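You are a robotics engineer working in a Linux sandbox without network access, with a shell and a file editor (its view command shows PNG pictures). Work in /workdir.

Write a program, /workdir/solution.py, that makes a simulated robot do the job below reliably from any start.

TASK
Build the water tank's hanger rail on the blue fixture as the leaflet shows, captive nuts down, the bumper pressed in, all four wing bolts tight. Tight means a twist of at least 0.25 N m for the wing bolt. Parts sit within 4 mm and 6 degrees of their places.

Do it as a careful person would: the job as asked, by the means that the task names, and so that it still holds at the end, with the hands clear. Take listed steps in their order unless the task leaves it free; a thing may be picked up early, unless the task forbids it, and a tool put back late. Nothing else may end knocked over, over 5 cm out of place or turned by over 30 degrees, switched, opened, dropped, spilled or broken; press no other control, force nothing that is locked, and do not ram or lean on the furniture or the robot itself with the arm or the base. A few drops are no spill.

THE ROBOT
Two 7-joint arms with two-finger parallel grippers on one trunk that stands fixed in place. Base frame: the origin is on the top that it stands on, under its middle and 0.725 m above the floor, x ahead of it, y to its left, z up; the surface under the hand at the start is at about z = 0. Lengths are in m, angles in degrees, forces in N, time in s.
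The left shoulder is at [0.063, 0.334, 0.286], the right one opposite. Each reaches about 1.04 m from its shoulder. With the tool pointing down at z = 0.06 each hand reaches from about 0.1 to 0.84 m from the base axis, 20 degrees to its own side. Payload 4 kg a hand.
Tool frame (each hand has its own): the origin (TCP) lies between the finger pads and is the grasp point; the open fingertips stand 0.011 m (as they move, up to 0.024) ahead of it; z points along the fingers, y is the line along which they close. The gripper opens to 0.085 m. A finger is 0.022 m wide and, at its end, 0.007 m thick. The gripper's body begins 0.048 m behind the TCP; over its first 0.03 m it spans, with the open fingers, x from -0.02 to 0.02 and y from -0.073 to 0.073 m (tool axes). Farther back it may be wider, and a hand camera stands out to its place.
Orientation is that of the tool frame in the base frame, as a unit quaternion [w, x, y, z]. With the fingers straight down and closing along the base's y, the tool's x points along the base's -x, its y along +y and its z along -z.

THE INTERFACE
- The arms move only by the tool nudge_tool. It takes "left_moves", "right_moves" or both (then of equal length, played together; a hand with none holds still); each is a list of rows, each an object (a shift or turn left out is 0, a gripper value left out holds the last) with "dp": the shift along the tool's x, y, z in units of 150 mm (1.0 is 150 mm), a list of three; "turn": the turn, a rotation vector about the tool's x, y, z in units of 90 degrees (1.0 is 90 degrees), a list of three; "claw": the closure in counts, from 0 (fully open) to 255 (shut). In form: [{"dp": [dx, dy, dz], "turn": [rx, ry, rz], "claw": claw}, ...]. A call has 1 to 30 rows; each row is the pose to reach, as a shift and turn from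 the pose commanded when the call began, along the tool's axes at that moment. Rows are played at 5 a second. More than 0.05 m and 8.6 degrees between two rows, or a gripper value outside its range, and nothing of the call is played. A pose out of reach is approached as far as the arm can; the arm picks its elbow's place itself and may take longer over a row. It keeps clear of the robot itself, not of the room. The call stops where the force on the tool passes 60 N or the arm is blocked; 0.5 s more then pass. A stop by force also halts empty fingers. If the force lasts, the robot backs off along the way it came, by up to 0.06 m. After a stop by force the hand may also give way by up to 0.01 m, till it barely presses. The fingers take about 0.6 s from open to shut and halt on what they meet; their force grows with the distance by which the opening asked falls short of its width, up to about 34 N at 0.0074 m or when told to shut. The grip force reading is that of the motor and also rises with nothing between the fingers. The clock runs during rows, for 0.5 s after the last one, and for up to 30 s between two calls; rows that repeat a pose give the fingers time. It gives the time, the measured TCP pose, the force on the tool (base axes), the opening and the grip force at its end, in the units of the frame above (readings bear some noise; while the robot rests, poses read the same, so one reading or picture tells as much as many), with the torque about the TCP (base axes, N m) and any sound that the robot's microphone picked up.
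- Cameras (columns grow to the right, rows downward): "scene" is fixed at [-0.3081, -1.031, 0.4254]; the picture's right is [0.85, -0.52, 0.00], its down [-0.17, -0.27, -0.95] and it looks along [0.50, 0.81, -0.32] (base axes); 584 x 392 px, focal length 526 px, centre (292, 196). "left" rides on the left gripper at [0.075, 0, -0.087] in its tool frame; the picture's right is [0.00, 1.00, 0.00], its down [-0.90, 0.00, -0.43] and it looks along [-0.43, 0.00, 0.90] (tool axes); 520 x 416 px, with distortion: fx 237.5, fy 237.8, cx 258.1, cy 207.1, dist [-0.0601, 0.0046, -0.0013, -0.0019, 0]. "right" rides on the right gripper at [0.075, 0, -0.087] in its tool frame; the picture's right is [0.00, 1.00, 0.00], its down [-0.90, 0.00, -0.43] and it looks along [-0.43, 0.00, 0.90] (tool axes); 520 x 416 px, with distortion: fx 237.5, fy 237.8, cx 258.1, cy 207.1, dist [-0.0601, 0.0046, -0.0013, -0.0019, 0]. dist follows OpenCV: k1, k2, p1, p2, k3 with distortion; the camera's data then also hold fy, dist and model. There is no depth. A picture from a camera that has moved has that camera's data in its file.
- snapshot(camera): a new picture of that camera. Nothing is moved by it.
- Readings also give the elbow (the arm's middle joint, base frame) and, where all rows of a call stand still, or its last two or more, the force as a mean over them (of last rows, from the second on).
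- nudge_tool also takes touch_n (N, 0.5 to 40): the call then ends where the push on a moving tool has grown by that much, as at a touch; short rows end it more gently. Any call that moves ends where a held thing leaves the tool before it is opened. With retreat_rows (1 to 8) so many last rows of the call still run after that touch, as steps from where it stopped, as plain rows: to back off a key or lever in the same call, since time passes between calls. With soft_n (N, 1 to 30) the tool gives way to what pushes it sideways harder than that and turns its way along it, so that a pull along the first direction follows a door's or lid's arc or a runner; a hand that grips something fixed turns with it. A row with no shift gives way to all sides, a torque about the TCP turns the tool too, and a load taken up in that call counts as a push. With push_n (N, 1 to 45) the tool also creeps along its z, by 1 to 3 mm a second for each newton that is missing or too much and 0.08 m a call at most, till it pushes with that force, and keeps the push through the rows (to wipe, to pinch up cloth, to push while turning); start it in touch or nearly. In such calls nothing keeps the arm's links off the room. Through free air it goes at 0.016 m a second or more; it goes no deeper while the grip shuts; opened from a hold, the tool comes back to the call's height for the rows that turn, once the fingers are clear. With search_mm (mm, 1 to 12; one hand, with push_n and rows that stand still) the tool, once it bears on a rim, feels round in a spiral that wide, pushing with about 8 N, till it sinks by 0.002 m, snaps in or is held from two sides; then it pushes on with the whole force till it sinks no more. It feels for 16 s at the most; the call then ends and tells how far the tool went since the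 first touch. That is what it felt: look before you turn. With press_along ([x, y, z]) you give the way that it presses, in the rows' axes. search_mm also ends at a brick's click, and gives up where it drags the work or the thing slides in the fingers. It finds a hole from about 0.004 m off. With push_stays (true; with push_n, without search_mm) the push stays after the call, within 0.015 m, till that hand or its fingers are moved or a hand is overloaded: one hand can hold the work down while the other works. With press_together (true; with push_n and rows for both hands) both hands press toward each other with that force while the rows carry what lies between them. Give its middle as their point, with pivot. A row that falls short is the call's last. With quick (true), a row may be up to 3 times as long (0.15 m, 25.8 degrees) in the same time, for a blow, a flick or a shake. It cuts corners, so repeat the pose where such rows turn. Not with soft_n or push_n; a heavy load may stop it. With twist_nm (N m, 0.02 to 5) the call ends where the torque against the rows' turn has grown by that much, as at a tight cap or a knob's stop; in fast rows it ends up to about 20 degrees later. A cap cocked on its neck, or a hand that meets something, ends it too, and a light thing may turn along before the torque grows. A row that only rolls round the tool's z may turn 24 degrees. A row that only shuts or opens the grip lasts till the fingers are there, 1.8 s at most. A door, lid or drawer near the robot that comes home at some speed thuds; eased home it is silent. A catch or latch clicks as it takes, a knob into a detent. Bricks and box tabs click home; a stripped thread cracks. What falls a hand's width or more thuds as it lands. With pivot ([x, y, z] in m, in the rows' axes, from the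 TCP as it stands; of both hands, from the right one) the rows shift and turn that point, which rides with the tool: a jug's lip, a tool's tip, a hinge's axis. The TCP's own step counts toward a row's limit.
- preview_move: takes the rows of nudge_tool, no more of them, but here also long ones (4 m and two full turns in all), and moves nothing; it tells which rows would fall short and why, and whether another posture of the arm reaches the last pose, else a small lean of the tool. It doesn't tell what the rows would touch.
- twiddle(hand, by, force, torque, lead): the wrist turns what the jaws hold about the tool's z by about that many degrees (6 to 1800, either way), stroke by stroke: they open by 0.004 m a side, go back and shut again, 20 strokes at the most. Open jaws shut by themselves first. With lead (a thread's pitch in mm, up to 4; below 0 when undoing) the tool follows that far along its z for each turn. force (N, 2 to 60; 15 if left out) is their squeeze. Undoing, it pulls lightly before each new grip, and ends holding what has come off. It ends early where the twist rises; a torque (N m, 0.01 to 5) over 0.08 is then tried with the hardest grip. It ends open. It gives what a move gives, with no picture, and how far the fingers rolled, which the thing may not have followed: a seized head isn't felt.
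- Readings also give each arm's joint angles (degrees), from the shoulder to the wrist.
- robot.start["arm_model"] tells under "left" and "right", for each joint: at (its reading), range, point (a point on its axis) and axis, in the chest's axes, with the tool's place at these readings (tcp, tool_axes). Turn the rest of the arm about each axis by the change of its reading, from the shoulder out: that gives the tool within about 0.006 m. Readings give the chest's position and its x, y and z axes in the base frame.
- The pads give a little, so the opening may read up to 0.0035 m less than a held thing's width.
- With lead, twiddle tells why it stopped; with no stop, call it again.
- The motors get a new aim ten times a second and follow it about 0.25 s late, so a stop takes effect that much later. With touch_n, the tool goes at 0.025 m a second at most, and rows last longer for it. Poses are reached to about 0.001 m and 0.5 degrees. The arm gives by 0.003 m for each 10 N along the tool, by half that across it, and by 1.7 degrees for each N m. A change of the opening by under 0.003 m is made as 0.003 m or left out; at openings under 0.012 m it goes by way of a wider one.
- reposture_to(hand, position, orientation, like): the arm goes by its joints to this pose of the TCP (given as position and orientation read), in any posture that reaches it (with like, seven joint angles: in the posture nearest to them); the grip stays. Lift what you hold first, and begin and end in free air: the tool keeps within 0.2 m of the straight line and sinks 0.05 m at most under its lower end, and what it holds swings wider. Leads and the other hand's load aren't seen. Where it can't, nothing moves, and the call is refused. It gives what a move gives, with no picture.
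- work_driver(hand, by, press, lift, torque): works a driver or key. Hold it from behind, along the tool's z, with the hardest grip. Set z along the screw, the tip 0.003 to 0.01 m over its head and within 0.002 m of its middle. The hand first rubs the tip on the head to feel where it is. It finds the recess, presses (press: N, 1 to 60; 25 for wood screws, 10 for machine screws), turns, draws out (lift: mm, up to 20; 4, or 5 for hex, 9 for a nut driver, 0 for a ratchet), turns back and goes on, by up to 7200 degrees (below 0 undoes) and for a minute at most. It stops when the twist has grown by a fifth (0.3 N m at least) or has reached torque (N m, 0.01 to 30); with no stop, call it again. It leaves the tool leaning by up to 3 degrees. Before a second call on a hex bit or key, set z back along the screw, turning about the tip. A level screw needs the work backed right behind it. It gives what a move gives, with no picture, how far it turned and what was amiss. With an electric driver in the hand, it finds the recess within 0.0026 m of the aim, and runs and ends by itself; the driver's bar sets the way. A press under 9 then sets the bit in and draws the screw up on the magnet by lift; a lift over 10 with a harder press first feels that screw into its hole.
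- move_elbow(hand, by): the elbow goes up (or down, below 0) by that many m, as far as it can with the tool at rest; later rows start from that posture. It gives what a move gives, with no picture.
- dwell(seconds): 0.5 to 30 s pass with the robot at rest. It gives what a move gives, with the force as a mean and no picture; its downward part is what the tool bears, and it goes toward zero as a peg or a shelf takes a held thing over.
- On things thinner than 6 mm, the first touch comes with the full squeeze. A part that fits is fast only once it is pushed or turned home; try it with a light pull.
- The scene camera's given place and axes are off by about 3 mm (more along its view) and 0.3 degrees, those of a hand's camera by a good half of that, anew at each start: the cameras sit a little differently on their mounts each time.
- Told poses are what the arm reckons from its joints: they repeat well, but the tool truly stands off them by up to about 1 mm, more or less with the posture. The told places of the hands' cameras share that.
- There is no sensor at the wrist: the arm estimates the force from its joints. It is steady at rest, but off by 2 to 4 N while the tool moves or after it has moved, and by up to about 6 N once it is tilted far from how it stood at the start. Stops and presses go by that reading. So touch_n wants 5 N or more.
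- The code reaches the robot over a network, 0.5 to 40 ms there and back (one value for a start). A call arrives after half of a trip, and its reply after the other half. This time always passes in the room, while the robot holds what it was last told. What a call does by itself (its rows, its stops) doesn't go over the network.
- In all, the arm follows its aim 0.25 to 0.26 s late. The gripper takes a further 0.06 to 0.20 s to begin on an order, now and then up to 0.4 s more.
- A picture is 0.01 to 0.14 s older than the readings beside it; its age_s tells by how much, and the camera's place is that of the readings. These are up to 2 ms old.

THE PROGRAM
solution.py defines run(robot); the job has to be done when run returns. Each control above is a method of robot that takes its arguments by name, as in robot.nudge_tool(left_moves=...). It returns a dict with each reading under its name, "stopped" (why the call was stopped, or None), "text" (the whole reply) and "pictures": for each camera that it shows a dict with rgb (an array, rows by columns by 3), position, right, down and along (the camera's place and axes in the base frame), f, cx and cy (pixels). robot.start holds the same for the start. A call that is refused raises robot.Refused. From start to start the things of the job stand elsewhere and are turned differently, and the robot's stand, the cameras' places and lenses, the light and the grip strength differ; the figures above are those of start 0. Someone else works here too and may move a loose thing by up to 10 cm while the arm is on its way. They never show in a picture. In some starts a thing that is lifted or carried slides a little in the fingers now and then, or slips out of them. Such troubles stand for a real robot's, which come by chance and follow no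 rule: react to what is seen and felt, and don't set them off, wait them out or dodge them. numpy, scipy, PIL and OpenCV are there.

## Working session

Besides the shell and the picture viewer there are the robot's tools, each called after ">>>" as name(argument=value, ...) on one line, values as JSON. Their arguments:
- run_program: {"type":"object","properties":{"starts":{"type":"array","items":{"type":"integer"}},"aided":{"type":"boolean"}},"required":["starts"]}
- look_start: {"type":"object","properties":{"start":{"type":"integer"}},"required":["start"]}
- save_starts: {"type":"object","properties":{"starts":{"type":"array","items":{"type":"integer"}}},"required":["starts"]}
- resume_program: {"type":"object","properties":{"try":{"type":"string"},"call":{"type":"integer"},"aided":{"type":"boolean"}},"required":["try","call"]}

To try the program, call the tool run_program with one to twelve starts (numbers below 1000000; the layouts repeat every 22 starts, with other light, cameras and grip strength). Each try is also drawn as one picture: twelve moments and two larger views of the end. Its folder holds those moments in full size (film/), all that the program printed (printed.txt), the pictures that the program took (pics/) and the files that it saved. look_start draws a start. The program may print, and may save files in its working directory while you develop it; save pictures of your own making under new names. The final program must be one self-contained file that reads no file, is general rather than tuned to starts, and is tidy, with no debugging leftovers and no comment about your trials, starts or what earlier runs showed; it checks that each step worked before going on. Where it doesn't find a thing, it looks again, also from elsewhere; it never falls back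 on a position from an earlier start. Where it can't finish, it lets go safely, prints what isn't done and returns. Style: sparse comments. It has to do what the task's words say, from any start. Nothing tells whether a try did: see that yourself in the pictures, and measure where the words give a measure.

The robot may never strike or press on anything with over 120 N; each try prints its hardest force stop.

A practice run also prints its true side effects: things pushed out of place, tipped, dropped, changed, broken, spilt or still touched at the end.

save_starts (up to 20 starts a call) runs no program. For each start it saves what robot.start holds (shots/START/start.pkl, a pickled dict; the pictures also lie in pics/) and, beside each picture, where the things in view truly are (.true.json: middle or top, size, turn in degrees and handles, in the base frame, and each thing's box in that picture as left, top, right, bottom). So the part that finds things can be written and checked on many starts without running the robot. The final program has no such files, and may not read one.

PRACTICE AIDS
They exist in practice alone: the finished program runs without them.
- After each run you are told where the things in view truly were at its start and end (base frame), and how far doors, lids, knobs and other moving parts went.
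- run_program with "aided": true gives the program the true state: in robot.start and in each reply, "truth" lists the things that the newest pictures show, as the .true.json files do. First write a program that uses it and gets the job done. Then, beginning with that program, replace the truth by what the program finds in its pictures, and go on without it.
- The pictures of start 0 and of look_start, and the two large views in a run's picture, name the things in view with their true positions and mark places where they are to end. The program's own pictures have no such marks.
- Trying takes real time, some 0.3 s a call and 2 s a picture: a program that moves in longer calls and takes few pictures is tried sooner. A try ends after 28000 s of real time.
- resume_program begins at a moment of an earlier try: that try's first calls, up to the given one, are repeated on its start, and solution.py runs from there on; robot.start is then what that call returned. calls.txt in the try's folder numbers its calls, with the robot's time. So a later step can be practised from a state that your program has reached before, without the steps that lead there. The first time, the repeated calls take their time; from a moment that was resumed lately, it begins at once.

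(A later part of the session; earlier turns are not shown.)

```bash
cd /workdir; ls; wc -l dev/*.py | tail -40; cat dev/job.py
```

```text
dev
pics
runs
shots
show.py
solution.py
start0
    56 dev/base.py
   200 dev/cell.py
    98 dev/debug.py
    14 dev/dr.py
    38 dev/drop.py
    16 dev/fake.py
    44 dev/flip.py
    37 dev/geo.py
   544 dev/job.py
    23 dev/jolt.py
   159 dev/kin.py
    12 dev/mont.py
   305 dev/motion.py
    11 dev/off.py
   235 dev/plan.py
    14 dev/pops.py
     7 dev/pv.py
   153 dev/search.py
   159 dev/shapes.py
    90 dev/solids.py
    10 dev/sub.py
    46 dev/te.py
    20 dev/th.py
     4 dev/th2.py
    37 dev/th3.py
     6 dev/tl.py
    66 dev/tp.py
    21 dev/ts.py
    24 dev/ts2.py
    14 dev/ts3.py
    67 dev/tv.py
   250 dev/vision.py
     5 dev/x1.py
    44 dev/xbase.py
  2829 total


# ---------------------------------------------------------------- handling

# The leaflet's steps: the kind, its places along the fixture and the height of its seat; then how far above the
# seat it first meets something, is let go, and may still be let go if it catches (mm).
Step = collections.namedtuple('Step', 'kind places height entry drop leeway')
STEPS = [Step(PLATE, NESTS, 41, 28, 2, 4), Step(RAIL, (0,), 46, 23, 2, 4), Step(BUMPER, (0,), 49, 6, -4, 1.7),
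         Step(PAD, (-90, 90), 49, 20, 2, 4), Step(BRACKET, (-90, 90), 57, 12, 2, 4),
         Step(BUSH, NESTS, 61, 11, 13, 15), Step(BOLT, NESTS, 78, 28, 4.5, 12)]
SOCKETS = {BUMPER: RAIL, BRACKET: PAD, BUSH: BRACKET, BOLT: BUSH}
PITCH = 0.0015
WIDE_REACH, CLOSE_REACH = (6, 4, 3, 2, 1.5, 1.5), (2, 1.5, 1.5)


class Stuck(Exception):
    """The job can't go on."""


def refit(cell, thing, views, spread=LEVEL, about=None):
    """The pose near the known one that suits the pictures best, and the share of its edges that are met."""
    kind, views = thing.kind, [cell.seen_by(view, thing) for view in views]
    spread = spread if kind.period or tilt_of(thing.T) > 10 else spread[:5] + (0,)
    widest = np.argsort(spread, kind='stable')[-3:]
    grid = [(1.5 * s, 0.7 if k < 3 else 1) if k in widest else (0, 0) for k, s in enumerate(spread)]
    starts = (thing.T, WIDE_REACH), (thing.T, CLOSE_REACH), (hunt(kind, thing.T, views, grid, about), CLOSE_REACH)
    fits = [fit(kind, T, views, spread, reaches, about) for T, reaches in starts]
    T, met, shown = max(fits, key=lambda f: f[1] - 10 * gap(f[0], thing.T)[0])
    note('refit', thing, T, met, shown)
    return T, met


def confirm(cell, thing, view):
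    """Correct where a part lies; raises Trouble if it isn't about where it was."""
    upright = tilt_of(thing.T) < 0.5
    spread = (3, 3, 1, 2, 2, 8) if view.arm.other.held else LEVEL if upright else (2, 2, 0.5, 1, 1, 2)
    T, met = refit(cell, thing, [view], spread, pose(thing.middle))
    far, angle = gap(T, thing.T)
    if met < (0.6 if upright and not view.arm.other.held else 0.45):
        thing.lost = True
        raise Trouble(f'a {thing.kind.name} is not where it should be')
    thing.T = T
    if (far > 0.006 or angle > 8) and not view.arm.other.held:
        raise Trouble(f'a {thing.kind.name} has shifted')


def seek(cell, thing):
    """Find a part that was moved or has slipped from the fingers, however it lies."""
    kind, last = thing.kind, thing.middle
    known = [other for other in cell.things if not other.lost]

    def worth(find):
        middle = apply(find[0], kind.middle)
        return (find[1] - 0.06 * ramp(np.linalg.norm((middle - last)[:2]), 0.01, 0.1)
                - 0.12 * sum(np.linalg.norm(middle - miss) < 0.012 for miss in thing.misses))

    y = cell.fixture.T[1, 3]
    stations = [np.array([x, y + dy, 0]) for x in (0.1, 0.32) for dy in (-0.45, -0.22, 0, 0.22, 0.45)]
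    found = [(thing.T, 0.0)]
    for point in [last * (1, 1, 0)] + sorted(stations, key=lambda station: np.linalg.norm(station - last)):
        views = cell.views_round(point, 0.3)
        hints = [locate(kind, views, known, middle) for middle in suspects(kind, views, known, point, 10)]
        hints.append(locate(kind, views, known, last, [thing.T]))
        tried = []
        for T, met in sorted(hints, key=worth, reverse=True):
            middle = apply(T, kind.middle)
            if met < 0.42 or len(tried) == 3 or any(np.linalg.norm(middle - other) < 0.015 for other in tried):
                continue
            note('suspect', kind, T, met, len(views))
            tried.append(middle)
            close = cell.views_round(middle, max(0.17 + 0.7 * kind.half.max(), 0.24 - middle[2]))
            found.append(locate(kind, close if len(close) > 1 else close + views, known, middle, [T]))
            note('found', kind, *found[-1], len(close))
            if worth(found[-1]) > 0.68:
                break
        if max(map(worth, found)) > 0.52:
            break
    T, met = max(found, key=worth)
    if met < 0.5:
        raise Stuck(f'a {kind.name} was not found again')
    thing.T, thing.seen, thing.lost, thing.strayed = T, T[:3, 3], False, True


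def hover(plan):
    """Bring the open hand over a part and take a picture."""
    arm = plan.arm
    if not arm.other.held:
        arm.other.park()
    arm.jaws(plan.grip.wide)
    arm.travel(plan.start)
    arm.move(shifted(plan.thing.T @ plan.hold, HOVER * UP))
    return arm.look()


def pinch(plan, aim):
    """Come down to the tool pose `aim` and shut the fingers; they leave again unless they meet what they should."""
    arm, grip = plan.arm, plan.grip
    arm.move(shifted(aim, 0.022 * way_up(aim)))
    try:
        arm.move(aim, step=0.004, touch_n=10)
        if not -0.004 < arm.jaws(0) - grip.width < 0.0025 or arm.width < 0.002:
            raise Trouble(f'the fingers missed a {plan.thing.kind.name}')
    except Trouble:
        arm.jaws(grip.wide)
        arm.line(shifted(arm.tool, HOVER * way_up(aim)), step=0.015)
        raise


def take(cell, plan):
    """Grip a part, on the table or in the other hand, and lift it a little."""
    thing, arm = plan.thing, plan.arm
    giver = arm.other if arm.other.held else None
    confirm(cell, thing, hover(plan))
    try:
        pinch(plan, thing.T @ plan.hold)
    except Trouble:
        thing.lost = not giver
        thing.misses.append(thing.middle)
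        raise
    carried = inv(plan.hold)
    carried[[0, 2], 3] = (inv(arm.tool) @ thing.T)[[0, 2], 3]
    if giver:
        giver.release(giver.span + 0.012)
    arm.held, arm.carried, arm.span, thing.misses = thing, carried, plan.grip.width, []
    arm.move(shifted(arm.aim, HOVER * UP), step=0.015)
    if giver:
        giver.line(giver.tool @ pose((0, 0, -0.09)))
        with contextlib.suppress(Trouble):
            giver.park()


def check_hold(cell, plan, view, doubt):
    """Allow for a held part having slid; returns the camera's error across the fingers, where it can't slide."""
    thing, arm = plan.thing, plan.arm
    pads = apply(thing.T, (plan.grip.along, 0, (plan.grip.low + plan.grip.high) / 2))
    about = flat(*pads, math.degrees(math.atan2(view.tool[0, 1], -view.tool[1, 1])))
    shown = Thing(SQUEEZED_PAD, thing.T) if thing.kind is PAD else thing
    near, before = refit(cell, shown, [view], (0.7, 0.7, 0.7, 0, 1, 0), about)
    T, met = refit(cell, shown, [view], (3, 0.7, 5, 0, 5, 0) if doubt else (0.7, 0.7, 5, 0, 1, 0), about)
    far, angle = gap(T, thing.T)
    error = view.tool[:3, 1] * ((near - thing.T)[:3, 3] @ view.tool[:3, 1]) * (before > 0.8)
    plain = met > before + 0.2 and far > 0.0025 and thing.kind is not BOLT
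    if met > 0.7 and (plain or doubt and met > before + 0.08):
        note('SLID', thing.kind.name, far, angle)
        thing.T, arm.carried = T, inv(view.tool) @ T
    return error


def socket_offset(cell, plan, view, error):
    """How far the hole that a part goes into lies off its nominal place."""
    holders = [thing for thing in cell.of(SOCKETS.get(plan.thing.kind)) if thing.seated]
    if not holders or plan.goal[2, 3] < 0.045:
        return np.zeros(3)
    holder = min(holders, key=lambda thing: gap(thing.T, plan.goal)[0])
    T, met = refit(cell, holder, [view], (1.5, 1.5, 0, 0, 0, 1))
    if holder.kind is BUSH and not holder.trusted and (met < 0.65 or gap(T, holder.T)[0] > 0.0022):
        holder.seated, holder.lost, holder.trusted = False, True, True
        raise Trouble('a bush is not in its place')
    return (T @ inv(holder.T) @ plan.goal - plan.goal)[:3, 3] - error if met > 0.7 else np.zeros(3)


def nut_offset(cell, goal):
    """How far the nut under a bolt's seat was seen off its nominal place."""
    offsets = [(plate.seen - goal[:3, 3]) * (1, 1, 0) for plate in cell.of(PLATE) if plate.seated]
    return next((0.7 * offset for offset in offsets if np.linalg.norm(offset) < 0.004), np.zeros(3))


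def lower(arm, aim, socket, step):
    """Bring the held part down by way of its socket toward the tool pose `aim`; it feels for the hole if it catches."""
    entry, drop, leeway = np.array(step[3:]) / 1000
    arm.move(shifted(aim, socket + (drop if drop > entry else entry + 0.004) * UP), step=0.005, touch_n=10)
    if drop < entry:
        arm.line(shifted(aim, drop * UP), step=0.002, touch_n=8)
    note('short', arm.tool[2, 3] - aim[2, 3])
    if arm.tool[2, 3] - aim[2, 3] < leeway:
        return True
    arm.press(10, search_mm=4)
    note('searched', arm.tool[2, 3] - aim[2, 3])
    return arm.tool[2, 3] - aim[2, 3] < max(leeway, np.clip(entry - 0.003, 0.004, 0.009))


def put(cell, plan, step):
    """Set the held part down at its goal and see that it lies there."""
    thing, arm, kind = plan.thing, plan.arm, plan.thing.kind
    arm.travel(plan.end)
    for attempt in range(3):
        arm.move(shifted(plan.goal @ inv(arm.carried), max(HOVER, step.entry / 1000 + 0.02) * UP))
        view = arm.look()
        seen = socket_offset(cell, plan, view, check_hold(cell, plan, view, attempt > 0))
        first, last = (0 * seen if kind is BRACKET else seen), (nut_offset(cell, plan.goal) if kind is BOLT else seen)
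        if lower(arm, shifted(plan.goal, last) @ inv(arm.carried), first - last, step):
            break
    else:
        raise Trouble(f'a {kind.name} does not go into its place')
    if kind is BUMPER and plan.goal[2, 3] > 0.045 and not thing.finished:
        arm.press(45, 8)
    arm.release(plan.grip.loose)
    thing.T = plan.goal
    arm.line(shifted(arm.aim, (HOVER - max(step.drop, 0) / 1000) * UP), step=0.015)
    if not lies_right(cell, thing, [arm.look()]) and not lies_right(cell, thing, cell.views_round(thing.T[:3, 3], 0.2)):
        thing.lost = True
        raise Trouble(f'a {kind.name} does not lie right')


def lies_right(cell, thing, views):
    """Whether the pictures show a part level at the place where it is thought to be."""
    sway = min(6, math.degrees(0.002 / thing.kind.half.max()))
    T, met = refit(cell, thing, views, (2, 2, 1.5, sway, sway, 2), pose(thing.middle))
    thing.seen = T[:3, 3]
    return met > 0.6 and in_seat(thing.kind, T, [thing.T])


def transfer(cell, plan, step):
    """Take a part to its goal; if it can't be set down there, it goes back or to a spare place."""
    thing, source = plan.thing, plan.thing.T
    guided = step._replace(drop=-4, leeway=1.7)
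    try:
        take(cell, plan)
        put(cell, plan, guided if aside(source, plan.goal) < 0.01 or plan.goal[2, 3] < step.height / 1000 - 0.004 else step)
    except Trouble as why:
        thing.failed.append((plan.arm.name, plan.lean))
        if plan.arm.held:
            note('BACK', why)
            ways = (plan_put(plan, T, cell.obstacles(thing)) for T in cell.spare_places(thing))
            back = min(filter(None, ways), key=lambda p: gap(p.goal, source)[0], default=None)
            put(cell, back or plan._replace(goal=source, end=plan.start), guided._replace(entry=30))
            thing.lost = thing.strayed
        raise


def hand_over(cell, pick, plan, step):
    """Turn a part upright with one hand and take it on with the other."""
    thing, arm, source = pick.thing, pick.arm, pick.thing.T
    try:
        take(cell, pick)
        arm.travel(pick.end)
        arm.move(pick.goal @ inv(arm.carried))
        transfer(cell, plan, step)
    except Trouble:
        thing.failed.append((arm.name, pick.lean))
        if arm.held:
            arm.other.park()
            arm.travel(pick.start)
            arm.move(shifted(source @ pick.hold, HOVER * UP))
            arm.line(source @ pick.hold, step=0.004, touch_n=8)
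            arm.release(pick.grip.wide)
            thing.lost = True
        raise


def draw_clear(cell, draw):
    thing, arm = draw.thing, draw.arm
    arm.other.park()
    arm.jaws(draw.width)
    arm.travel(draw.start)
    arm.move(shifted(draw.tool, HOVER * UP))
    was = thing.T
    confirm(cell, thing, arm.look())
    aim = shifted(draw.tool, thing.T[:3, 3] - was[:3, 3])
    arm.move(shifted(aim, 0.022 * UP))
    arm.move(aim, step=0.004, touch_n=10)
    arm.line(shifted(aim, draw.shift), step=0.004, touch_n=15)
    way = draw.shift / np.linalg.norm(draw.shift)
    thing.T = shifted(thing.T, way * max(0, (arm.tool - aim)[:3, 3] @ way - 0.004))
    arm.move(shifted(arm.tool, 0.08 * UP - 0.01 * way), step=0.015)
    thing.lost = thing.strayed
    if not thing.lost:
        view = arm.look()
        thing.T = hunt(thing.kind, thing.T, [view], [(12, 2), (12, 2), (0, 0), (0, 0), (0, 0), (24, 3)])
        confirm(cell, thing, view)


def seats(cell, step):
    return [cell.fixture.T @ pose((x / 1000, 0, step.height / 1000)) for x in step.places]


def aside(A, B):
    return np.linalg.norm((A - B)[:2, 3])


def open_seats(cell, step):
    return [T for T in seats(cell, step) if not any(t.seated and aside(t.T, T) < 0.01 for t in cell.of(step.kind))]


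def in_seat(kind, T, places):
    """Whether a part at T sits in one of these seats."""
    askew = [abs(wrap(yaw_of(T) - yaw_of(S), 180)) if kind.period and kind is not BOLT else 0 for S in places]
    deepest = 0.012 if kind is BOLT else 0.0032
    return any(aside(T, S) < 0.0035 and -deepest < T[2, 3] - S[2, 3] < 0.0032 and max(off, tilt_of(T)) < 5
               for S, off in zip(places, askew))


def move_some(cell, step, things, goals):
    """Move one of these parts to one of the goals or on its way there; tells whether there was a way."""
    plan = plan_direct(cell, things, goals)
    for thing in things:
        plan = plan or plan_relay(cell, thing, goals)
    if plan:
        note('plan', plan.thing, plan)
        transfer(cell, plan, step)
    for thing in things:
        if not plan and tilt_of(thing.T) > 35:
            for arm in cell.arms:
                arm.park()
            pick, plan = plan_hand_over(cell, thing, goals)
            if plan:
                note('plan', thing, pick), note('relay', thing, plan)
                hand_over(cell, pick, plan, step)
    if plan:
        plan.thing.seated = in_seat(step.kind, plan.goal, goals)
    return bool(plan)


def move_one(cell, step):
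    """Make one move toward filling a step's seats; parts that have strayed come first."""
    goals = open_seats(cell, step)
    loose = [thing for thing in cell.of(step.kind) if not thing.seated]
    for thing in loose:
        if thing.lost:
            seek(cell, thing)
            thing.seated = in_seat(step.kind, thing.T, goals)
            return
    choices = [([thing], [T]) for thing in loose for T in goals if aside(thing.T, T) < 0.01]
    choices += [([thing], goals) for thing in loose if thing.strayed] + [(loose, goals)]
    if any(move_some(cell, step, *choice) for choice in choices):
        return
    for thing in loose:
        draw = plan_draw(cell, thing, goals)
        if draw:
            note('draw', thing.kind.name, thing.T, draw.arm.name, draw.tool, np.round(draw.shift, 3))
            return draw_clear(cell, draw)
    doubted = [thing for thing in loose if len(thing.misses) < 2]
    if not doubted:
        raise Stuck(f'there is no way to handle a {step.kind.name}')
    doubted[0].lost = True
    doubted[0].misses.append(doubted[0].middle)


def inspect(cell, things):
    """Look over seated parts again from several sides; one that isn't seen in its seat is taken for lost."""
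    views = cell.views_round(np.mean([thing.T[:3, 3] for thing in things], 0), 0.24)
    for thing in things:
        if not lies_right(cell, thing, views) and not lies_right(cell, thing, cell.views_round(thing.T[:3, 3], 0.18)):
            thing.seated, thing.finished, thing.lost = False, False, True


def place(cell, step):
    move_one(cell, step)
    if len(step.places) > 1 and not open_seats(cell, step):
        inspect(cell, cell.of(step.kind))


def square_up(cell, bracket):
    """Pinch a bracket together with its pad across their width, which brings their holes in line."""
    pad = min(cell.of(PAD), key=lambda pad: aside(pad.T, bracket.T))
    for lean in LEANS:
        plans = [plan_pick(pad, pad.T, arm, grip, lean, cell.obstacles(pad)) for grip in GRIPS[PAD] for arm in cell.arms]
        if any(plans):
            plan = min(filter(None, plans), key=lambda plan: plan.cost)
            note('square', plan.arm.name, lean, plan.grip.along)
            T, _ = refit(cell, bracket, [hover(plan)], (1.5, 1.5, 0, 0, 0, 1))
            pinch(plan, shifted(pad.T, 0.5 * (T - bracket.T)[:3, 3]) @ plan.hold)
            plan.arm.jaws(plan.grip.wide)
            plan.arm.line(shifted(plan.arm.aim, HOVER * UP), step=0.015)
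            break
    bracket.finished = True


def press_bumper(cell, bumper):
    """Push on the bumper with shut fingers; it is heard to snap in."""
    inspect(cell, [bumper])
    if bumper.lost:
        return
    tools = [pose(bumper.T[:3, 3] + (0.017 + tip_ahead(0)) * UP, pointing_down(yaw)) for yaw in ROUND]
    stances = [(best_stance(arm, tools, 0, cell.obstacles(bumper), arm.joints), arm) for arm in cell.arms]
    if not any(stance for stance, _ in stances):
        raise Stuck('the bumper is out of reach')
    (_, k, above), arm = min((s for s in stances if s[0]), key=lambda s: s[0][0])
    arm.other.park()
    arm.jaws(0)
    arm.travel(above)
    arm.move(shifted(tools[k], 0.005 * UP))
    arm.line(shifted(tools[k], -0.006 * UP), step=0.002, touch_n=8)
    arm.press(45, 10)
    arm.line(shifted(arm.tool, HOVER * UP), step=0.015)


class Strokes:
    """A hand over a wing bolt that turns it clockwise, from the heading `first` on for half a turn at a time."""

    def __init__(self, arm, first, bolt):
        self.arm, self.first, self.bolt = arm, first, bolt

    def turned(self):
        return 90 - wrap(yaw_of(self.arm.tool) - self.first + 90)

    def tool(self, turned, above=0.0):
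        return flat(*self.bolt.T[:3, 3] + (above + 0.0005) * UP, self.first - turned) @ GRIPS[BOLT][0].tool(0, 0)

    def swing(self, turned, above=0.0):
        """Turn the open hand, and bring it back over the bolt."""
        if self.arm.roll(turned - self.turned()):
            raise Trouble('the hand met something beside a wing bolt')
        self.arm.move(self.tool(turned, above))

    def come_down(self, cell):
        bolt, arm = self.bolt, self.arm
        views = []
        for turned in (130, 50):
            self.swing(turned, OVER_WINGS)
            views.append(cell.seen_by(arm.look(), bolt))
        guesses = [hunt(BOLT, bolt.T @ flat(0, 0, 0, yaw), views, [(1, 1), (1, 1), (4, 2), (0, 0), (0, 0), (15, 5)])
                   for yaw in range(0, 180, 30)]
        T, met, _ = max((fit(BOLT, T, views, (1, 1, 2, 1, 1, 5)) for T in guesses), key=lambda f: f[1])
        note('wings', T, met)
        if met < 0.5:
            bolt.seated, bolt.lost = False, True
            raise Trouble('a wing bolt is not in its place')
        turned = (self.first - yaw_of(T)) % 180
        self.swing(turned, OVER_WINGS)
        arm.move(self.tool(turned), step=0.005, touch_n=10)

    def grip(self):
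        """Shut on the wings; fingers that meet the hub go a little higher."""
        for _ in range(4):
            if not 0.008 < self.arm.jaws(0) < 0.02:
                break
            self.arm.jaws(0.025)
            self.bolt.T = shifted(self.bolt.T, 0.002 * UP)
            self.arm.move(self.tool(self.turned()))
        if not 0.002 < self.arm.width < 0.008:
            raise Trouble('the fingers missed the wings of a bolt')

    def run_down(self):
        """Turn the wings till they resist."""
        bolt, arm = self.bolt, self.arm
        lag = 0.0
        for _ in range(26):
            self.grip()
            height, before = arm.tool[2, 3], self.turned()
            if lag > 0.0025:
                # The thread hasn't taken: feel for the nut.
                bolt.T, lag = shifted(bolt.T, lag * UP), 0.0
                arm.press(10, search_mm=2)
            stopped = arm.roll(180 - before, twist_nm=0.4, push_n=4)
            lead, sunk = PITCH * (self.turned() - before) / 360, height - arm.tool[2, 3]
            lag = max(0.0, lag + 0.8 * lead - sunk)
            bolt.T = flat(*bolt.T[:3, 3] - max(lead, sunk - 0.001) * UP, yaw_of(arm.tool))
            if stopped:
                arm.roll(5)
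                note('twist', arm.torque[2], arm.tool, bolt.T)
                if arm.torque[2] > 0.5:
                    return
            if self.turned() > 168:
                arm.jaws(SWEEP)
                self.swing(self.turned() - 180)
        raise Trouble('a wing bolt turns without getting tight')


def tighten(cell, bolt):
    seat = min(seats(cell, STEPS[-1]), key=lambda T: gap(T, bolt.T)[0])
    bolt.T = flat(*(seat[:3, 3] + nut_offset(cell, seat))[:2], bolt.T[2, 3], yaw_of(bolt.T))
    plan = plan_strokes(cell, bolt)
    if not plan:
        raise Stuck('a wing bolt is out of reach')
    arm, first, above = plan
    arm.other.park()
    arm.jaws(GRIPS[BOLT][0].wide)
    arm.travel(above)
    strokes = Strokes(arm, first, bolt)
    try:
        strokes.come_down(cell)
        strokes.run_down()
    finally:
        arm.jaws(max(arm.width + 0.01, GRIPS[BOLT][0].wide))
        arm.rise()
    if bolt.T[2, 3] > 0.074:
        raise Trouble('a wing bolt binds before it is down')
    bolt.finished = True


FINISHES = {BUMPER: press_bumper, BRACKET: square_up, BOLT: tighten}


def next_task(cell):
    """The first thing that is left to do in the leaflet's order: an action, its subject and the tries it gets."""
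    for step in STEPS:
        if open_seats(cell, step):
            return place, step, 3 * len(step.places) + 12
        for thing in sorted(cell.of(step.kind), key=lambda thing: aside(thing.T, cell.fixture.T)):
            if step.kind in FINISHES and not thing.finished:
                return FINISHES[step.kind], thing, 5
    return None


def let_go(arm):
    """Set down whatever the hand holds, right where it is, and lift the open hand."""
    if arm.held:
        arm.line(shifted(arm.tool, -arm.tool[2, 3] * UP), step=0.005, touch_n=8)
        arm.held.lost = True
    arm.release(max(arm.width + 0.012, 0.02))
    arm.rise()


def build(cell):
    tries = collections.Counter()
    for task in iter(lambda: next_task(cell), None):
        action, subject, allowed = task
        tries[task] += 1
        if tries[task] > allowed:
            raise Stuck(f'too many tries with a {subject.kind.name}')
        checkpoint(cell)
        try:
            action(cell, subject)
        except (Trouble, cell.robot.Refused) as why:
            note('TROUBLE', why)
            for arm in cell.arms:
                if arm.held:
                    with contextlib.suppress(Trouble):
                        let_go(arm)


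def left_undone(cell):
    def count(step, done):
        return len(step.places) - sum(getattr(thing, done) for thing in cell.of(step.kind))

    left = [(count(step, 'seated'), f'{step.kind.name} not in place') for step in STEPS]
    left += [(count(STEPS[2], 'finished'), 'bumper not pressed in'), (count(STEPS[-1], 'finished'), 'wing bolt not tight')]
    return [f'{number} x {what}' for number, what in left if number]


def run(robot):
    cell = Cell(robot)
    try:
        cell.survey()
        build(cell)
    except Exception as why:
        note('EXC', traceback.format_exc())
        print('Stopped:', why)
    for action, arm in itertools.product((let_go, Arm.park), cell.arms):
        with contextlib.suppress(Trouble, robot.Refused):
            action(arm)
    undone = left_undone(cell)
    print('Not done: ' + '; '.join(undone) if undone else 'The hanger rail is built and its bolts are tight.')
```

```bash
cd /workdir; cat dev/motion.py dev/cell.py
```

```text
# ---------------------------------------------------------------- arms

class Trouble(Exception):
    """A step didn't go as planned."""


def shortest_way(nodes, free):
    """The shortest chain of postures from the first node to the second whose links are all free, or None."""
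    cost = np.linalg.norm(nodes[:, None] - nodes, axis=2) ** 1.5 + 300
    checked = set()
    for _ in range(150):
        before, chain = dijkstra(cost, indices=1, return_predecessors=True)[1], [0]
        while chain[-1] > 1 or len(chain) == 1:
            chain.append(before[chain[-1]])
        if chain[-1] < 0:
            return None
        for a, b in zip(chain, chain[1:]):
            if (a, b) not in checked and not free(nodes[a], nodes[b]):
                cost[a, b] = cost[b, a] = np.inf
                break
            checked.add((a, b))
        else:
            return list(nodes[chain])
    return None


class Arm:
    """One arm: its readings, its straight and planned moves, and its pictures."""

    def __init__(self, cell, name):
        self.cell, self.robot, self.name = cell, cell.robot, name
        chest = pose(cell.reply['chest position'], np.array(cell.reply['chest axes'], float).T)
        self.chain = Chain(cell.robot.start['arm_model'][name], chest)
        self.mount = np.eye(4)
        self.white = None
        self.held, self.carried, self.span = None, None, 0.0
        self.parked, self.rest = False, np.zeros(7)
        self.aim, self.on_course = self.tool, False

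    @property
    def other(self):
        return next(arm for arm in self.cell.arms if arm is not self)

    @property
    def tool(self):
        w, x, y, z = self.cell.reply[self.name + '_orientation']
        return pose(self.cell.reply[self.name + '_position'], Rotation.from_quat([x, y, z, w]).as_matrix())

    @property
    def joints(self):
        return np.array(self.cell.reply[self.name + '_joint angles'], float)

    @property
    def width(self):
        return float(np.clip(self.cell.reply[self.name + '_grip_width'], 0, 0.085))

    @property
    def force(self):
        return np.array(self.cell.reply[self.name + '_ft_force'], float)

    @property
    def torque(self):
        return np.array(self.cell.reply[self.name + '_torque'], float)

    @property
    def load(self):
        return moved(self.carried, self.held.kind.boxes, 0.003) if self.held else []

    def release(self, width):
        self.held = None
        self.jaws(width)

    def read(self, reply, aim=None, pushed=False):
        """Take in a reply; raises Trouble if the fingers have lost what they held."""
        self.cell.reply, self.parked = reply, False
        if aim is not None:
            # Rows count from the commanded pose; after a stop or a push only the reading tells where that is.
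            on_course = not (reply['stopped'] or pushed) and gap(aim, self.tool)[0] < 0.0016
            self.aim, self.on_course = aim if on_course and self.on_course else self.tool, on_course
        for sound in re.findall('snap|pop', str(reply.get('heard'))):
            for bumper in self.cell.of(BUMPER):
                bumper.finished = sound == 'snap'
        if self.held:
            self.held.T = self.tool @ self.carried
        if self.held and self.width < max(0.0015, self.span - 0.006):
            thing, self.held = self.held, None
            thing.lost = True
            note('SLIPPED', thing.kind.name, self.tool)
            self.jaws(0.085)
            raise Trouble(f'a {thing.kind.name} slipped from the fingers')
        return reply['stopped']

    def play(self, steps, **options):
        """Go through poses that are given in the tool's frame; returns why the move was stopped, if it was."""
        rows = [{'dp': (D[:3, 3] / 0.15).tolist(), 'turn': (np.degrees(rotvec(D[:3, :3])) / 90).tolist()} for D in steps]
        reply = self.robot.nudge_tool(**{self.name + '_moves': rows}, **options)
        return self.read(reply, self.aim @ steps[-1], 'push_n' in options)

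    def line(self, T, step=0.03, **options):
        """Go straight to T."""
        far, angle = gap(self.aim, T)
        n = min(29, max(1, math.ceil(max(far / step, angle / 6))))
        return self.play([inv(self.aim) @ between(self.aim, T, min(1, k / n)) for k in range(1, n + 2)], **options)

    def move(self, T, **options):
        """Go straight to T, correcting what is left; raises Trouble if the tool doesn't get there."""
        for _ in range(3):
            stopped = self.line(T, **options)
            if stopped or gap(self.aim, T)[0] < 0.0004:
                break
        if gap(self.tool, T)[0] > 0.003:
            raise Trouble(f'the {self.name} hand fell short: {stopped}')

    def roll(self, angle, **options):
        """Turn about the tool's own axis."""
        n = max(1, math.ceil(abs(angle) / 20))
        rows = [{'turn': [0, 0, angle / 90 * min(1, k / n)]} for k in range(1, n + 3)]
        reply = self.robot.nudge_tool(**{self.name + '_moves': rows}, **options)
        return self.read(reply, self.aim @ flat(0, 0, 0, angle), 'push_n' in options)

    def press(self, newtons, rows=3, **options):
        """Push straight down."""
        return self.play([np.eye(4)] * rows, push_n=newtons, press_along=(-self.tool[2, :3]).tolist(), **options)

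    def jaws(self, width):
        claw = int(np.clip(round(255 * (1 - width / 0.0852)), 0, 255))
        self.read(self.robot.nudge_tool(**{self.name + '_moves': [{'claw': claw}]}))
        return self.width

    def boxes(self, q, width):
        """The hand and the links in a posture."""
        tool, points, _ = self.chain.forward(q)
        centres, radii = link_balls(points, tool)
        return moved(tool[0], hand_boxes(width)) + [(pose(c, tool[0, :3, :3]), np.full(3, r))
                                                    for c, r in zip(centres[0, 5:], radii[5:])]

    def clearance(self, q, things, width=None, load=None, alone=False):
        """Room left around the arm, its hand and its load, for each posture; `alone` takes the other arm as parked."""
        tool, points, _ = self.chain.forward(q)
        centres, radii = link_balls(points, tool)
        own, links, link_radii = centres[:, :11], centres[:, 5:], radii[5:] + 0.008
        mine = hand_boxes(self.width if width is None else width) + (self.load if load is None else load)
        frames, half = stack(mine)
        hand = tool[:, None] @ frames

        arm = self.other
        far_tool, far_points, _ = arm.chain.forward(arm.rest if alone else arm.joints)
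        (balls,), ball_radii = link_balls(far_points, far_tool)
        B, b = stack(things + moved(np.eye(4), POLE, 0.012) + moved(far_tool[0], hand_boxes(arm.width) + arm.load, 0.015))

        apart = np.linalg.norm(links[:, :, None] - balls, axis=3) - link_radii[:, None] - ball_radii
        room = np.min([ball_gaps(links, link_radii, B, b).min((1, 2)), apart.min((1, 2)) - 0.008,
                       ball_gaps(balls[None], ball_radii + 0.012, hand, half).min((1, 2)),
                       ball_gaps(own, radii[:11] + 0.008, hand, half).min((1, 2))], 0)
        rough = ball_gaps(hand[..., :3, 3], np.linalg.norm(half, axis=1), B, b)
        n, i, j = np.nonzero(rough < 0.02)
        if len(n):
            np.minimum.at(room, n, box_gaps(hand[n, i], half[i], B[j], b[j]))
        return np.minimum(room, 0.02)

    def postures(self, poses):
        """For each pose the two wrist postures, as (postures, whether each is usable)."""
        T = np.array(list(poses) * 2)
        n = len(T) // 2
        q, reached = self.chain.solve(T, np.concatenate([self.chain.seeds(T[:n], 1), self.chain.seeds(T[:n], -1)]))
        q = wrap(q)
        usable = reached & (self.chain.slack(q) > 6) & (np.abs(q[:, 4]) < 125)
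        return q.reshape(2, n, 7).swapaxes(0, 1), usable.reshape(2, n).T

    def follow(self, q, poses):
        """The postures near q at these poses, or None where a joint would come to its stop."""
        path, reached = self.chain.solve(np.array(poses), np.tile(q, (len(poses), 1)), 12)
        return path if reached.all() and self.chain.slack(path).min() > 4 else None

    def route(self, goal):
        """Postures that lead to `goal` over everything on the table."""
        walls = self.cell.room()
        start = self.joints
        if self.clearance(goal, [])[0] < -0.012:
            return None

        def free(a, b):
            t = np.linspace(0, 1, max(4, int(np.abs(b - a).max() / 3)))
            given = [k for k, q, end in ((0, a, start), (-1, b, goal)) if np.array_equal(q, end)]
            rooms = (self.clearance(a + t[:, None] * (b - a), things)
                     for things in (walls + [self.cell.slab], moved(np.eye(4), walls, 0.025)))
            return all(room.min() > room[given].min(initial=0.006) - 0.002 for room in rooms)

        def raised(q, by):
            path = self.follow(q, [shifted(self.chain.forward(q)[0][0], by * UP)])
            return q if path is None else path[0]

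        ways = [[]]
        for by in (0.04, 0.09, 0.16):
            ways += [[raised((start + goal) / 2, by)], [raised(start, by), raised(goal, by)]]
        for shoulder, elbow in ((10, 100), (0, 110), (20, 70), (-10, 110)):
            tucked = [np.array([q[0], shoulder, 0, elbow, 0, 180 - shoulder - elbow, q[6]]) for q in (start, goal)]
            ways += [[(tucked[0] + tucked[1]) / 2], tucked, [raised(start, 0.1), *tucked, raised(goal, 0.1)]]
        for way in ways:
            chain = [start, *way, goal]
            if all(free(a, b) for a, b in zip(chain, chain[1:])):
                return chain
        if not (self.other.held or self.other.parked):
            return None
        rng = np.random.default_rng(0)
        mix = rng.uniform(size=(400, 7)) ** 0.5 * np.repeat([[1], [-1]], 200, 0) / 2 + 0.5
        vias = start + mix * (goal - start) + rng.normal(size=(400, 7)) * (25, 18, 10, 22, 20, 25, 25)
        vias = vias[self.chain.slack(vias) > 8]
        vias = vias[self.clearance(vias, moved(np.eye(4), walls, 0.025) + [self.cell.slab]) > 0.012]
        return shortest_way(np.vstack([start, goal, vias]), free)

    def travel(self, goal):
        """Go by the joints to the posture `goal`."""
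        self.rise()
        chain = self.route(goal)
        if chain is None and not self.other.parked:
            self.other.park()
            chain = self.route(goal)
        if chain is None:
            raise Trouble(f'no free way for the {self.name} arm')
        for a, b in zip(chain, chain[1:]):
            self.leg(a, b)

    def leg(self, a, b, splits=3):
        """Go from one posture to the next, in shorter legs where the tool would swing far out or sag."""
        t = np.linspace(0, 1, 9)[:, None]
        tools = self.chain.forward(a + t * (b - a))[0]
        path, aim = tools[:, :3, 3], tools[-1]
        bulge = np.linalg.norm(path - (1 - t) * path[0] - t * path[-1], axis=1).max()
        if not splits or bulge < 0.13 and path[:, 2].min() > path[[0, -1], 2].min() - 0.03:
            x, y, z, w = Rotation.from_matrix(aim[:3, :3]).as_quat()
            with contextlib.suppress(self.robot.Refused):
                reply = self.robot.reposture_to(hand=self.name, position=aim[:3, 3].tolist(),
                                                orientation=[w, x, y, z], like=b.tolist())
                self.on_course = True
                if self.read(reply, aim):
                    raise Trouble(f'the {self.name} arm stopped on its way: {reply["stopped"]}')
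                return
        if not splits:
            raise Trouble(f'the {self.name} arm refused a move')
        self.leg(a, (a + b) / 2, splits - 1)
        self.leg((a + b) / 2, b, splits - 1)

    def headroom(self, T, width=None, load=None):
        """How far the tool has to rise from T to be over everything on the table."""
        mine = hand_boxes(self.width if width is None else width) + (self.load if load is None else load)
        lowest = min(corners(B, half)[:, 2].min() for B, half in moved(T, mine))
        return max(0.0, CLUTTER + 0.012 - lowest)

    def rise(self):
        by = self.headroom(self.tool)
        if by > 0.006:
            return self.line(shifted(self.aim, by * UP))

    def go(self, poses, costs=None):
        """Travel to the best of these poses; returns its index."""
        q, usable = self.postures(poses)
        cost = np.abs(q - self.joints).max(2) / 60 + (0 if costs is None else np.array(costs)[:, None])
        things = self.cell.room() + [self.cell.slab]
        tries = 0
        for k in np.argsort(np.where(usable, cost, np.inf), axis=None)[:usable.sum()]:
            i, j = divmod(k, 2)
            if self.clearance(q[i, j], things, alone=True)[0] < 0.004:
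                continue
            if not self.other.parked and self.clearance(q[i, j], things)[0] < 0.004:
                self.other.park()
            try:
                self.travel(q[i, j])
                return i
            except Trouble:
                tries += 1
                if tries == 4 or self.load:
                    raise
        raise Trouble(f'the {self.name} arm has no pose to go to')

    def park(self):
        if self.parked:
            return
        side = np.sign(self.chain.shoulder[1])
        angles = (70, 50, 30, 10, -10)
        poses = [pose(self.chain.shoulder + turn('z', side * a) @ (0.3, 0, 0.02), pointing_down(side * a + b))
                 for a in angles for b in (0, 90, -90)]
        was, self.other.parked = self.other.parked, True
        try:
            self.go(poses, [(70 - a) / 5 for a in angles for _ in range(3)])
        finally:
            self.other.parked = was
        self.parked, self.rest = True, self.joints

    def view(self, point, height, yaws, leans=(25,)):
        """Take a picture of a point from about this far above it."""
        poses, costs = [], []
        for off, yaw, lean in itertools.product(range(-30, 31, 10), yaws, leans):
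            R = pointing_down(yaw + off, lean) @ CAMERA[:3, :3]
            poses.append(pose(point - height * R[:, 2], R) @ inv(CAMERA))
            costs.append(abs(off) / 10 + abs(lean - leans[0]) / 15)
        self.go(poses, costs)
        self.cell.reply = self.robot.dwell(seconds=0.5)
        return self.look()

    def look(self):
        picture = self.robot.snapshot(camera=self.name)['pictures'][self.name]
        return View(picture, self)


# ---------------------------------------------------------------- the work place

TABLE = box((-300, 900), (-1200, 1200), (-100, 0))
WANTED = {RACK: 1, BOARD: 1, RAIL: 1, PAD: 2, BRACKET: 2, BUMPER: 1}
LEVEL = (4, 4, 0, 0, 0, 4)


class Cell:
    """The robot, and what is known of the things on the table."""

    def __init__(self, robot):
        self.robot, self.reply = robot, robot.start
        self.arms = [Arm(self, name) for name in HANDS]
        self.slab = box((-300, 900), (-1200, 1200), (-100, 1000 * CLUTTER))
        self.things = []
        self.fixture = None

    def of(self, kind):
        return [thing for thing in self.things if thing.kind is kind]

    def room(self):
        """The walls, the leaflet and the cartons; what hasn't been seen yet gets a wide berth."""
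        front = box((700, 900), (-1200, 1200), (0, 1500))
        if self.fixture is None:
            return [front]
        y = 1000 * self.fixture.T[1, 3]
        out = [front, box((-500, 900), (y + 625, y + 800), (0, 1500)), box((-500, 900), (y - 900, y - 780), (0, 1500))]
        out += [b for kind in (LEAFLET, *CARTONS) for thing in self.of(kind) for b in thing.boxes]
        if not self.of(LEAFLET):
            out += moved(flat(0.41, y / 1000, 0, -90) @ EASEL, [box((-300, 300), (0, 310), (-100, 0))])
        return out

    def obstacles(self, but=None):
        return self.room() + [TABLE] + [b for thing in self.things if thing is not but
                                        and thing.kind not in (LEAFLET, *CARTONS) for b in thing.boxes]

    def free(self, thing, but=None, room=0.003):
        """Whether a thing would stand clear of all the others."""
        pairs = list(itertools.product(thing.boxes, [b for b in self.obstacles(but) if b is not TABLE]))
        return box_gaps(*stack([a for a, _ in pairs]), *stack([b for _, b in pairs])).min() > room

    def slots(self, kind):
        """Where parts of a kind are kept."""
        return [holder.T @ pose((x / 1000, y / 1000, kind.rest))
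                for holder in self.things for part, x, y in holder.slots if part is kind]

    def spare_places(self, thing):
        """Where a part may be set down for a while: an empty slot, or for a flat part the bare table."""
        places = self.slots(thing.kind)
        if places:
            return [T for T in places if all(gap(T, other.T)[0] > 0.02 for other in self.of(thing.kind)
                                             if other is not thing)]
        y = self.fixture.T[1, 3]
        places = [flat(x, y + dy, thing.kind.rest, 90) for dy in (0, 0.15, -0.15, 0.3, -0.3) for x in (0.31, 0.35)]
        return [T for T in places if self.free(Thing(thing.kind, T), thing, 0.02)]

    def seen_by(self, view, thing):
        """The view, told what may hide this thing."""
        hand = view.arm.other
        return view.among([b for other in self.things if other.T is not thing.T and gap(other.T, thing.T)[0] < 0.22
                           for b in other.boxes] + moved(hand.tool, finger_boxes(hand.width), 0.001))

    def nearest_arm(self, point):
        return min(self.arms, key=lambda arm: np.linalg.norm(arm.chain.shoulder[:2] - point[:2]))

    def area(self):
        y = self.fixture.T[1, 3]
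        return np.array([-0.02, y - 0.58]), np.array([0.48, y + 0.58])

    def find(self, kind, views, count, low, high, z=None):
        """Add up to `count` things of a kind that lie level in these pictures and aren't known yet."""
        found = []
        for view in views:
            for score, T in spot(kind, view, kind.rest if z is None else z, low, high, count + 2):
                T, met, shown = fit(kind, T, [view], LEVEL if kind.period else LEVEL[:5] + (0,))
                if score > 0.42 and met > kind.least:
                    found.append((score + met - np.linalg.norm(T[:3, 3] - view.camera[:3, 3]), T))
        new = []
        for _, T in sorted(found, key=lambda f: -f[0]):
            rivals = [t for t in self.things if t.kind is kind or {t.kind, kind} <= {*WANTED, FIXTURE}]
            if len(new) < count and not any(overlap(Thing(kind, T), other) for other in rivals):
                new.append(Thing(kind, T))
                self.things.append(new[-1])
        return new

    def find_fixture(self, views):
        stations = [(x, y) for x in (0.25, 0.4) for y in (0.1, -0.1, 0.35, -0.35)]
        fresh = views
        while not self.find(FIXTURE, fresh, 1, (0.05, -0.5), (0.45, 0.5)):
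            if not stations:
                raise Trouble('the fixture was not found')
            point = np.array([*stations.pop(0), 0])
            fresh = [self.nearest_arm(point).view(point, 0.42, (180, 90, -90))]
        self.fixture = self.of(FIXTURE)[0]
        T = self.fixture.T
        self.fixture.T = flat(*T[:3, 3], wrap(yaw_of(T) - 90, 180) + 90)

    def calibrate(self, arm):
        """Look at the fixture from all sides, which tells how the camera sits on its mount."""
        T, views = self.fixture.T, []
        away = T[:3, 3] - arm.chain.shoulder * (1, 1, 0)
        point = T[:3, 3] + 0.03 * UP + T[:3, 0] * np.sign(away @ T[:3, 0]) * (0.05 if np.linalg.norm(away) < 0.3 else 0)
        for yaw in (180, 90, 0, -90):
            try:
                views.append(arm.view(point, 0.25, (yaw,), (25, 10, 40)))
            except Trouble:
                continue
        if len(views) < 3:
            raise Trouble(f'the {arm.name} camera could not be checked against the fixture')
        T, met = calibrate(views, T)
        if met < 0.6:
            raise Trouble('the fixture does not look as expected')
        return T, views

    def find_scenery(self, views):
        y = self.fixture.T[1, 3]
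        for kind, view, side in zip(CARTONS, views, (-1, 1)):
            for score, T in spot(kind, view, 0, (0.45, y + 0.42 * side - 0.12), (0.66, y + 0.42 * side + 0.12), 1):
                self.things.append(Thing(kind, fit(kind, T, [view], LEVEL, (8, 6, 4, 2))[0]))
        T = hunt(LEAFLET, flat(0.44, y, 0, -90), views, [(120, 3), (60, 3), (0, 0), (0, 0), (0, 0), (6, 1)])
        T, met, _ = fit(LEAFLET, T, views, LEVEL)
        if met > 0.45:
            self.things.append(Thing(LEAFLET, T))

    def survey(self):
        left, right = self.arms
        views = [arm.view(np.array([0.33, side * 0.2, 0]), 0.45, (180,)) for arm, side in ((left, 1), (right, -1))]
        self.find_fixture(views)
        y = self.fixture.T[1, 3]
        ahead = [arm.view(np.array([0.42, y + side * 0.3, 0]), 0.42, (0,)) for arm, side in ((right, -1), (left, 1))]
        places = []
        for arm in sorted(self.arms, key=lambda arm: abs(arm.chain.shoulder[1] - y)):
            arm.other.park()
            places.append(self.calibrate(arm)[0])
        self.fixture.T = between(*places, 0.5)
        self.find_scenery(ahead)
        views += ahead
        stations = [np.array([x, y + dy, 0]) for x in (0.17, 0.35) for dy in (0.35, -0.35, 0.15, -0.15)]
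        while True:
            for kind, count in WANTED.items():
                if len(self.of(kind)) < count:
                    self.find(kind, views, count - len(self.of(kind)), *self.area())
            missing = [kind.name for kind, count in WANTED.items() if len(self.of(kind)) < count]
            if not missing:
                break
            if not stations:
                raise Trouble('not found: ' + ', '.join(missing))
            views = [self.any_view(stations.pop(0), 0.33)]
        self.things.append(Thing(BLOCK, shifted(self.of(BUMPER)[0].T, -BUMPER.rest * UP)))
        self.things[-1].slots = [(BUMPER, 0, 0)]
        self.fill(RACK)
        self.fill(BOARD)

    def any_view(self, point, far, yaws=(0, 90, 180, 270), leans=(25, 10, 40)):
        arm = self.nearest_arm(point)
        try:
            return arm.view(point, far, yaws, leans)
        except Trouble:
            return arm.other.view(point, far, yaws, leans)

    def views_round(self, point, far):
        """Slanted pictures of a point from up to three sides."""
        first, views = self.nearest_arm(point), []
        for arm in (first, first.other):
            if len(views) < 2:
                arm.other.park()
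                arm.rise()
                arm.jaws(0.085)
                for yaw in (180, 60, 300, 120, 240, 0):
                    with contextlib.suppress(Trouble):
                        if len(views) < 3:
                            views.append(arm.view(point, far, (yaw,), (-5, 5, 15, 25)))
        if not views:
            raise Trouble('a place could not be looked at')
        return views

    def fill(self, kind):
        """Look closely at the rack or the board and add the parts that it holds."""
        holder = self.of(kind)[0]
        view = self.any_view(holder.T[:3, 3] + np.array([0, 0, 0.03]), 0.3)
        holder.T = fit(kind, holder.T, [view], LEVEL, (6, 4, 3, 2, 1.5))[0]
        if kind is RACK:
            slots = [(PLATE, x, y) for x in (-45, 45) for y in (-40, 40)]
        else:
            def ivory(side):
                ring = [apply(holder.T, np.c_[circle(9, 8, x, 31 * side), np.full(8, 39)] / 1000) for x in SLOTS]
                uv = view.project(np.array(ring))
                return (BUSH.colour(view.pick(view.rgb, uv)) * view.pick(view.clear, uv)).sum()

            side = max((-1, 1), key=ivory)
            slots = [(part, x, y * side) for part, y in ((BUSH, 31), (BOLT, -31)) for x in SLOTS]
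        holder.slots = slots
        self.things += [Thing(part, T) for part in (PLATE, BUSH, BOLT) if not self.of(part) for T in self.slots(part)]


def overlap(one, other):
    pairs = list(itertools.product(one.boxes, other.boxes))
    return box_gaps(*stack([a for a, _ in pairs]), *stack([b for _, b in pairs])).min() < -0.003
```

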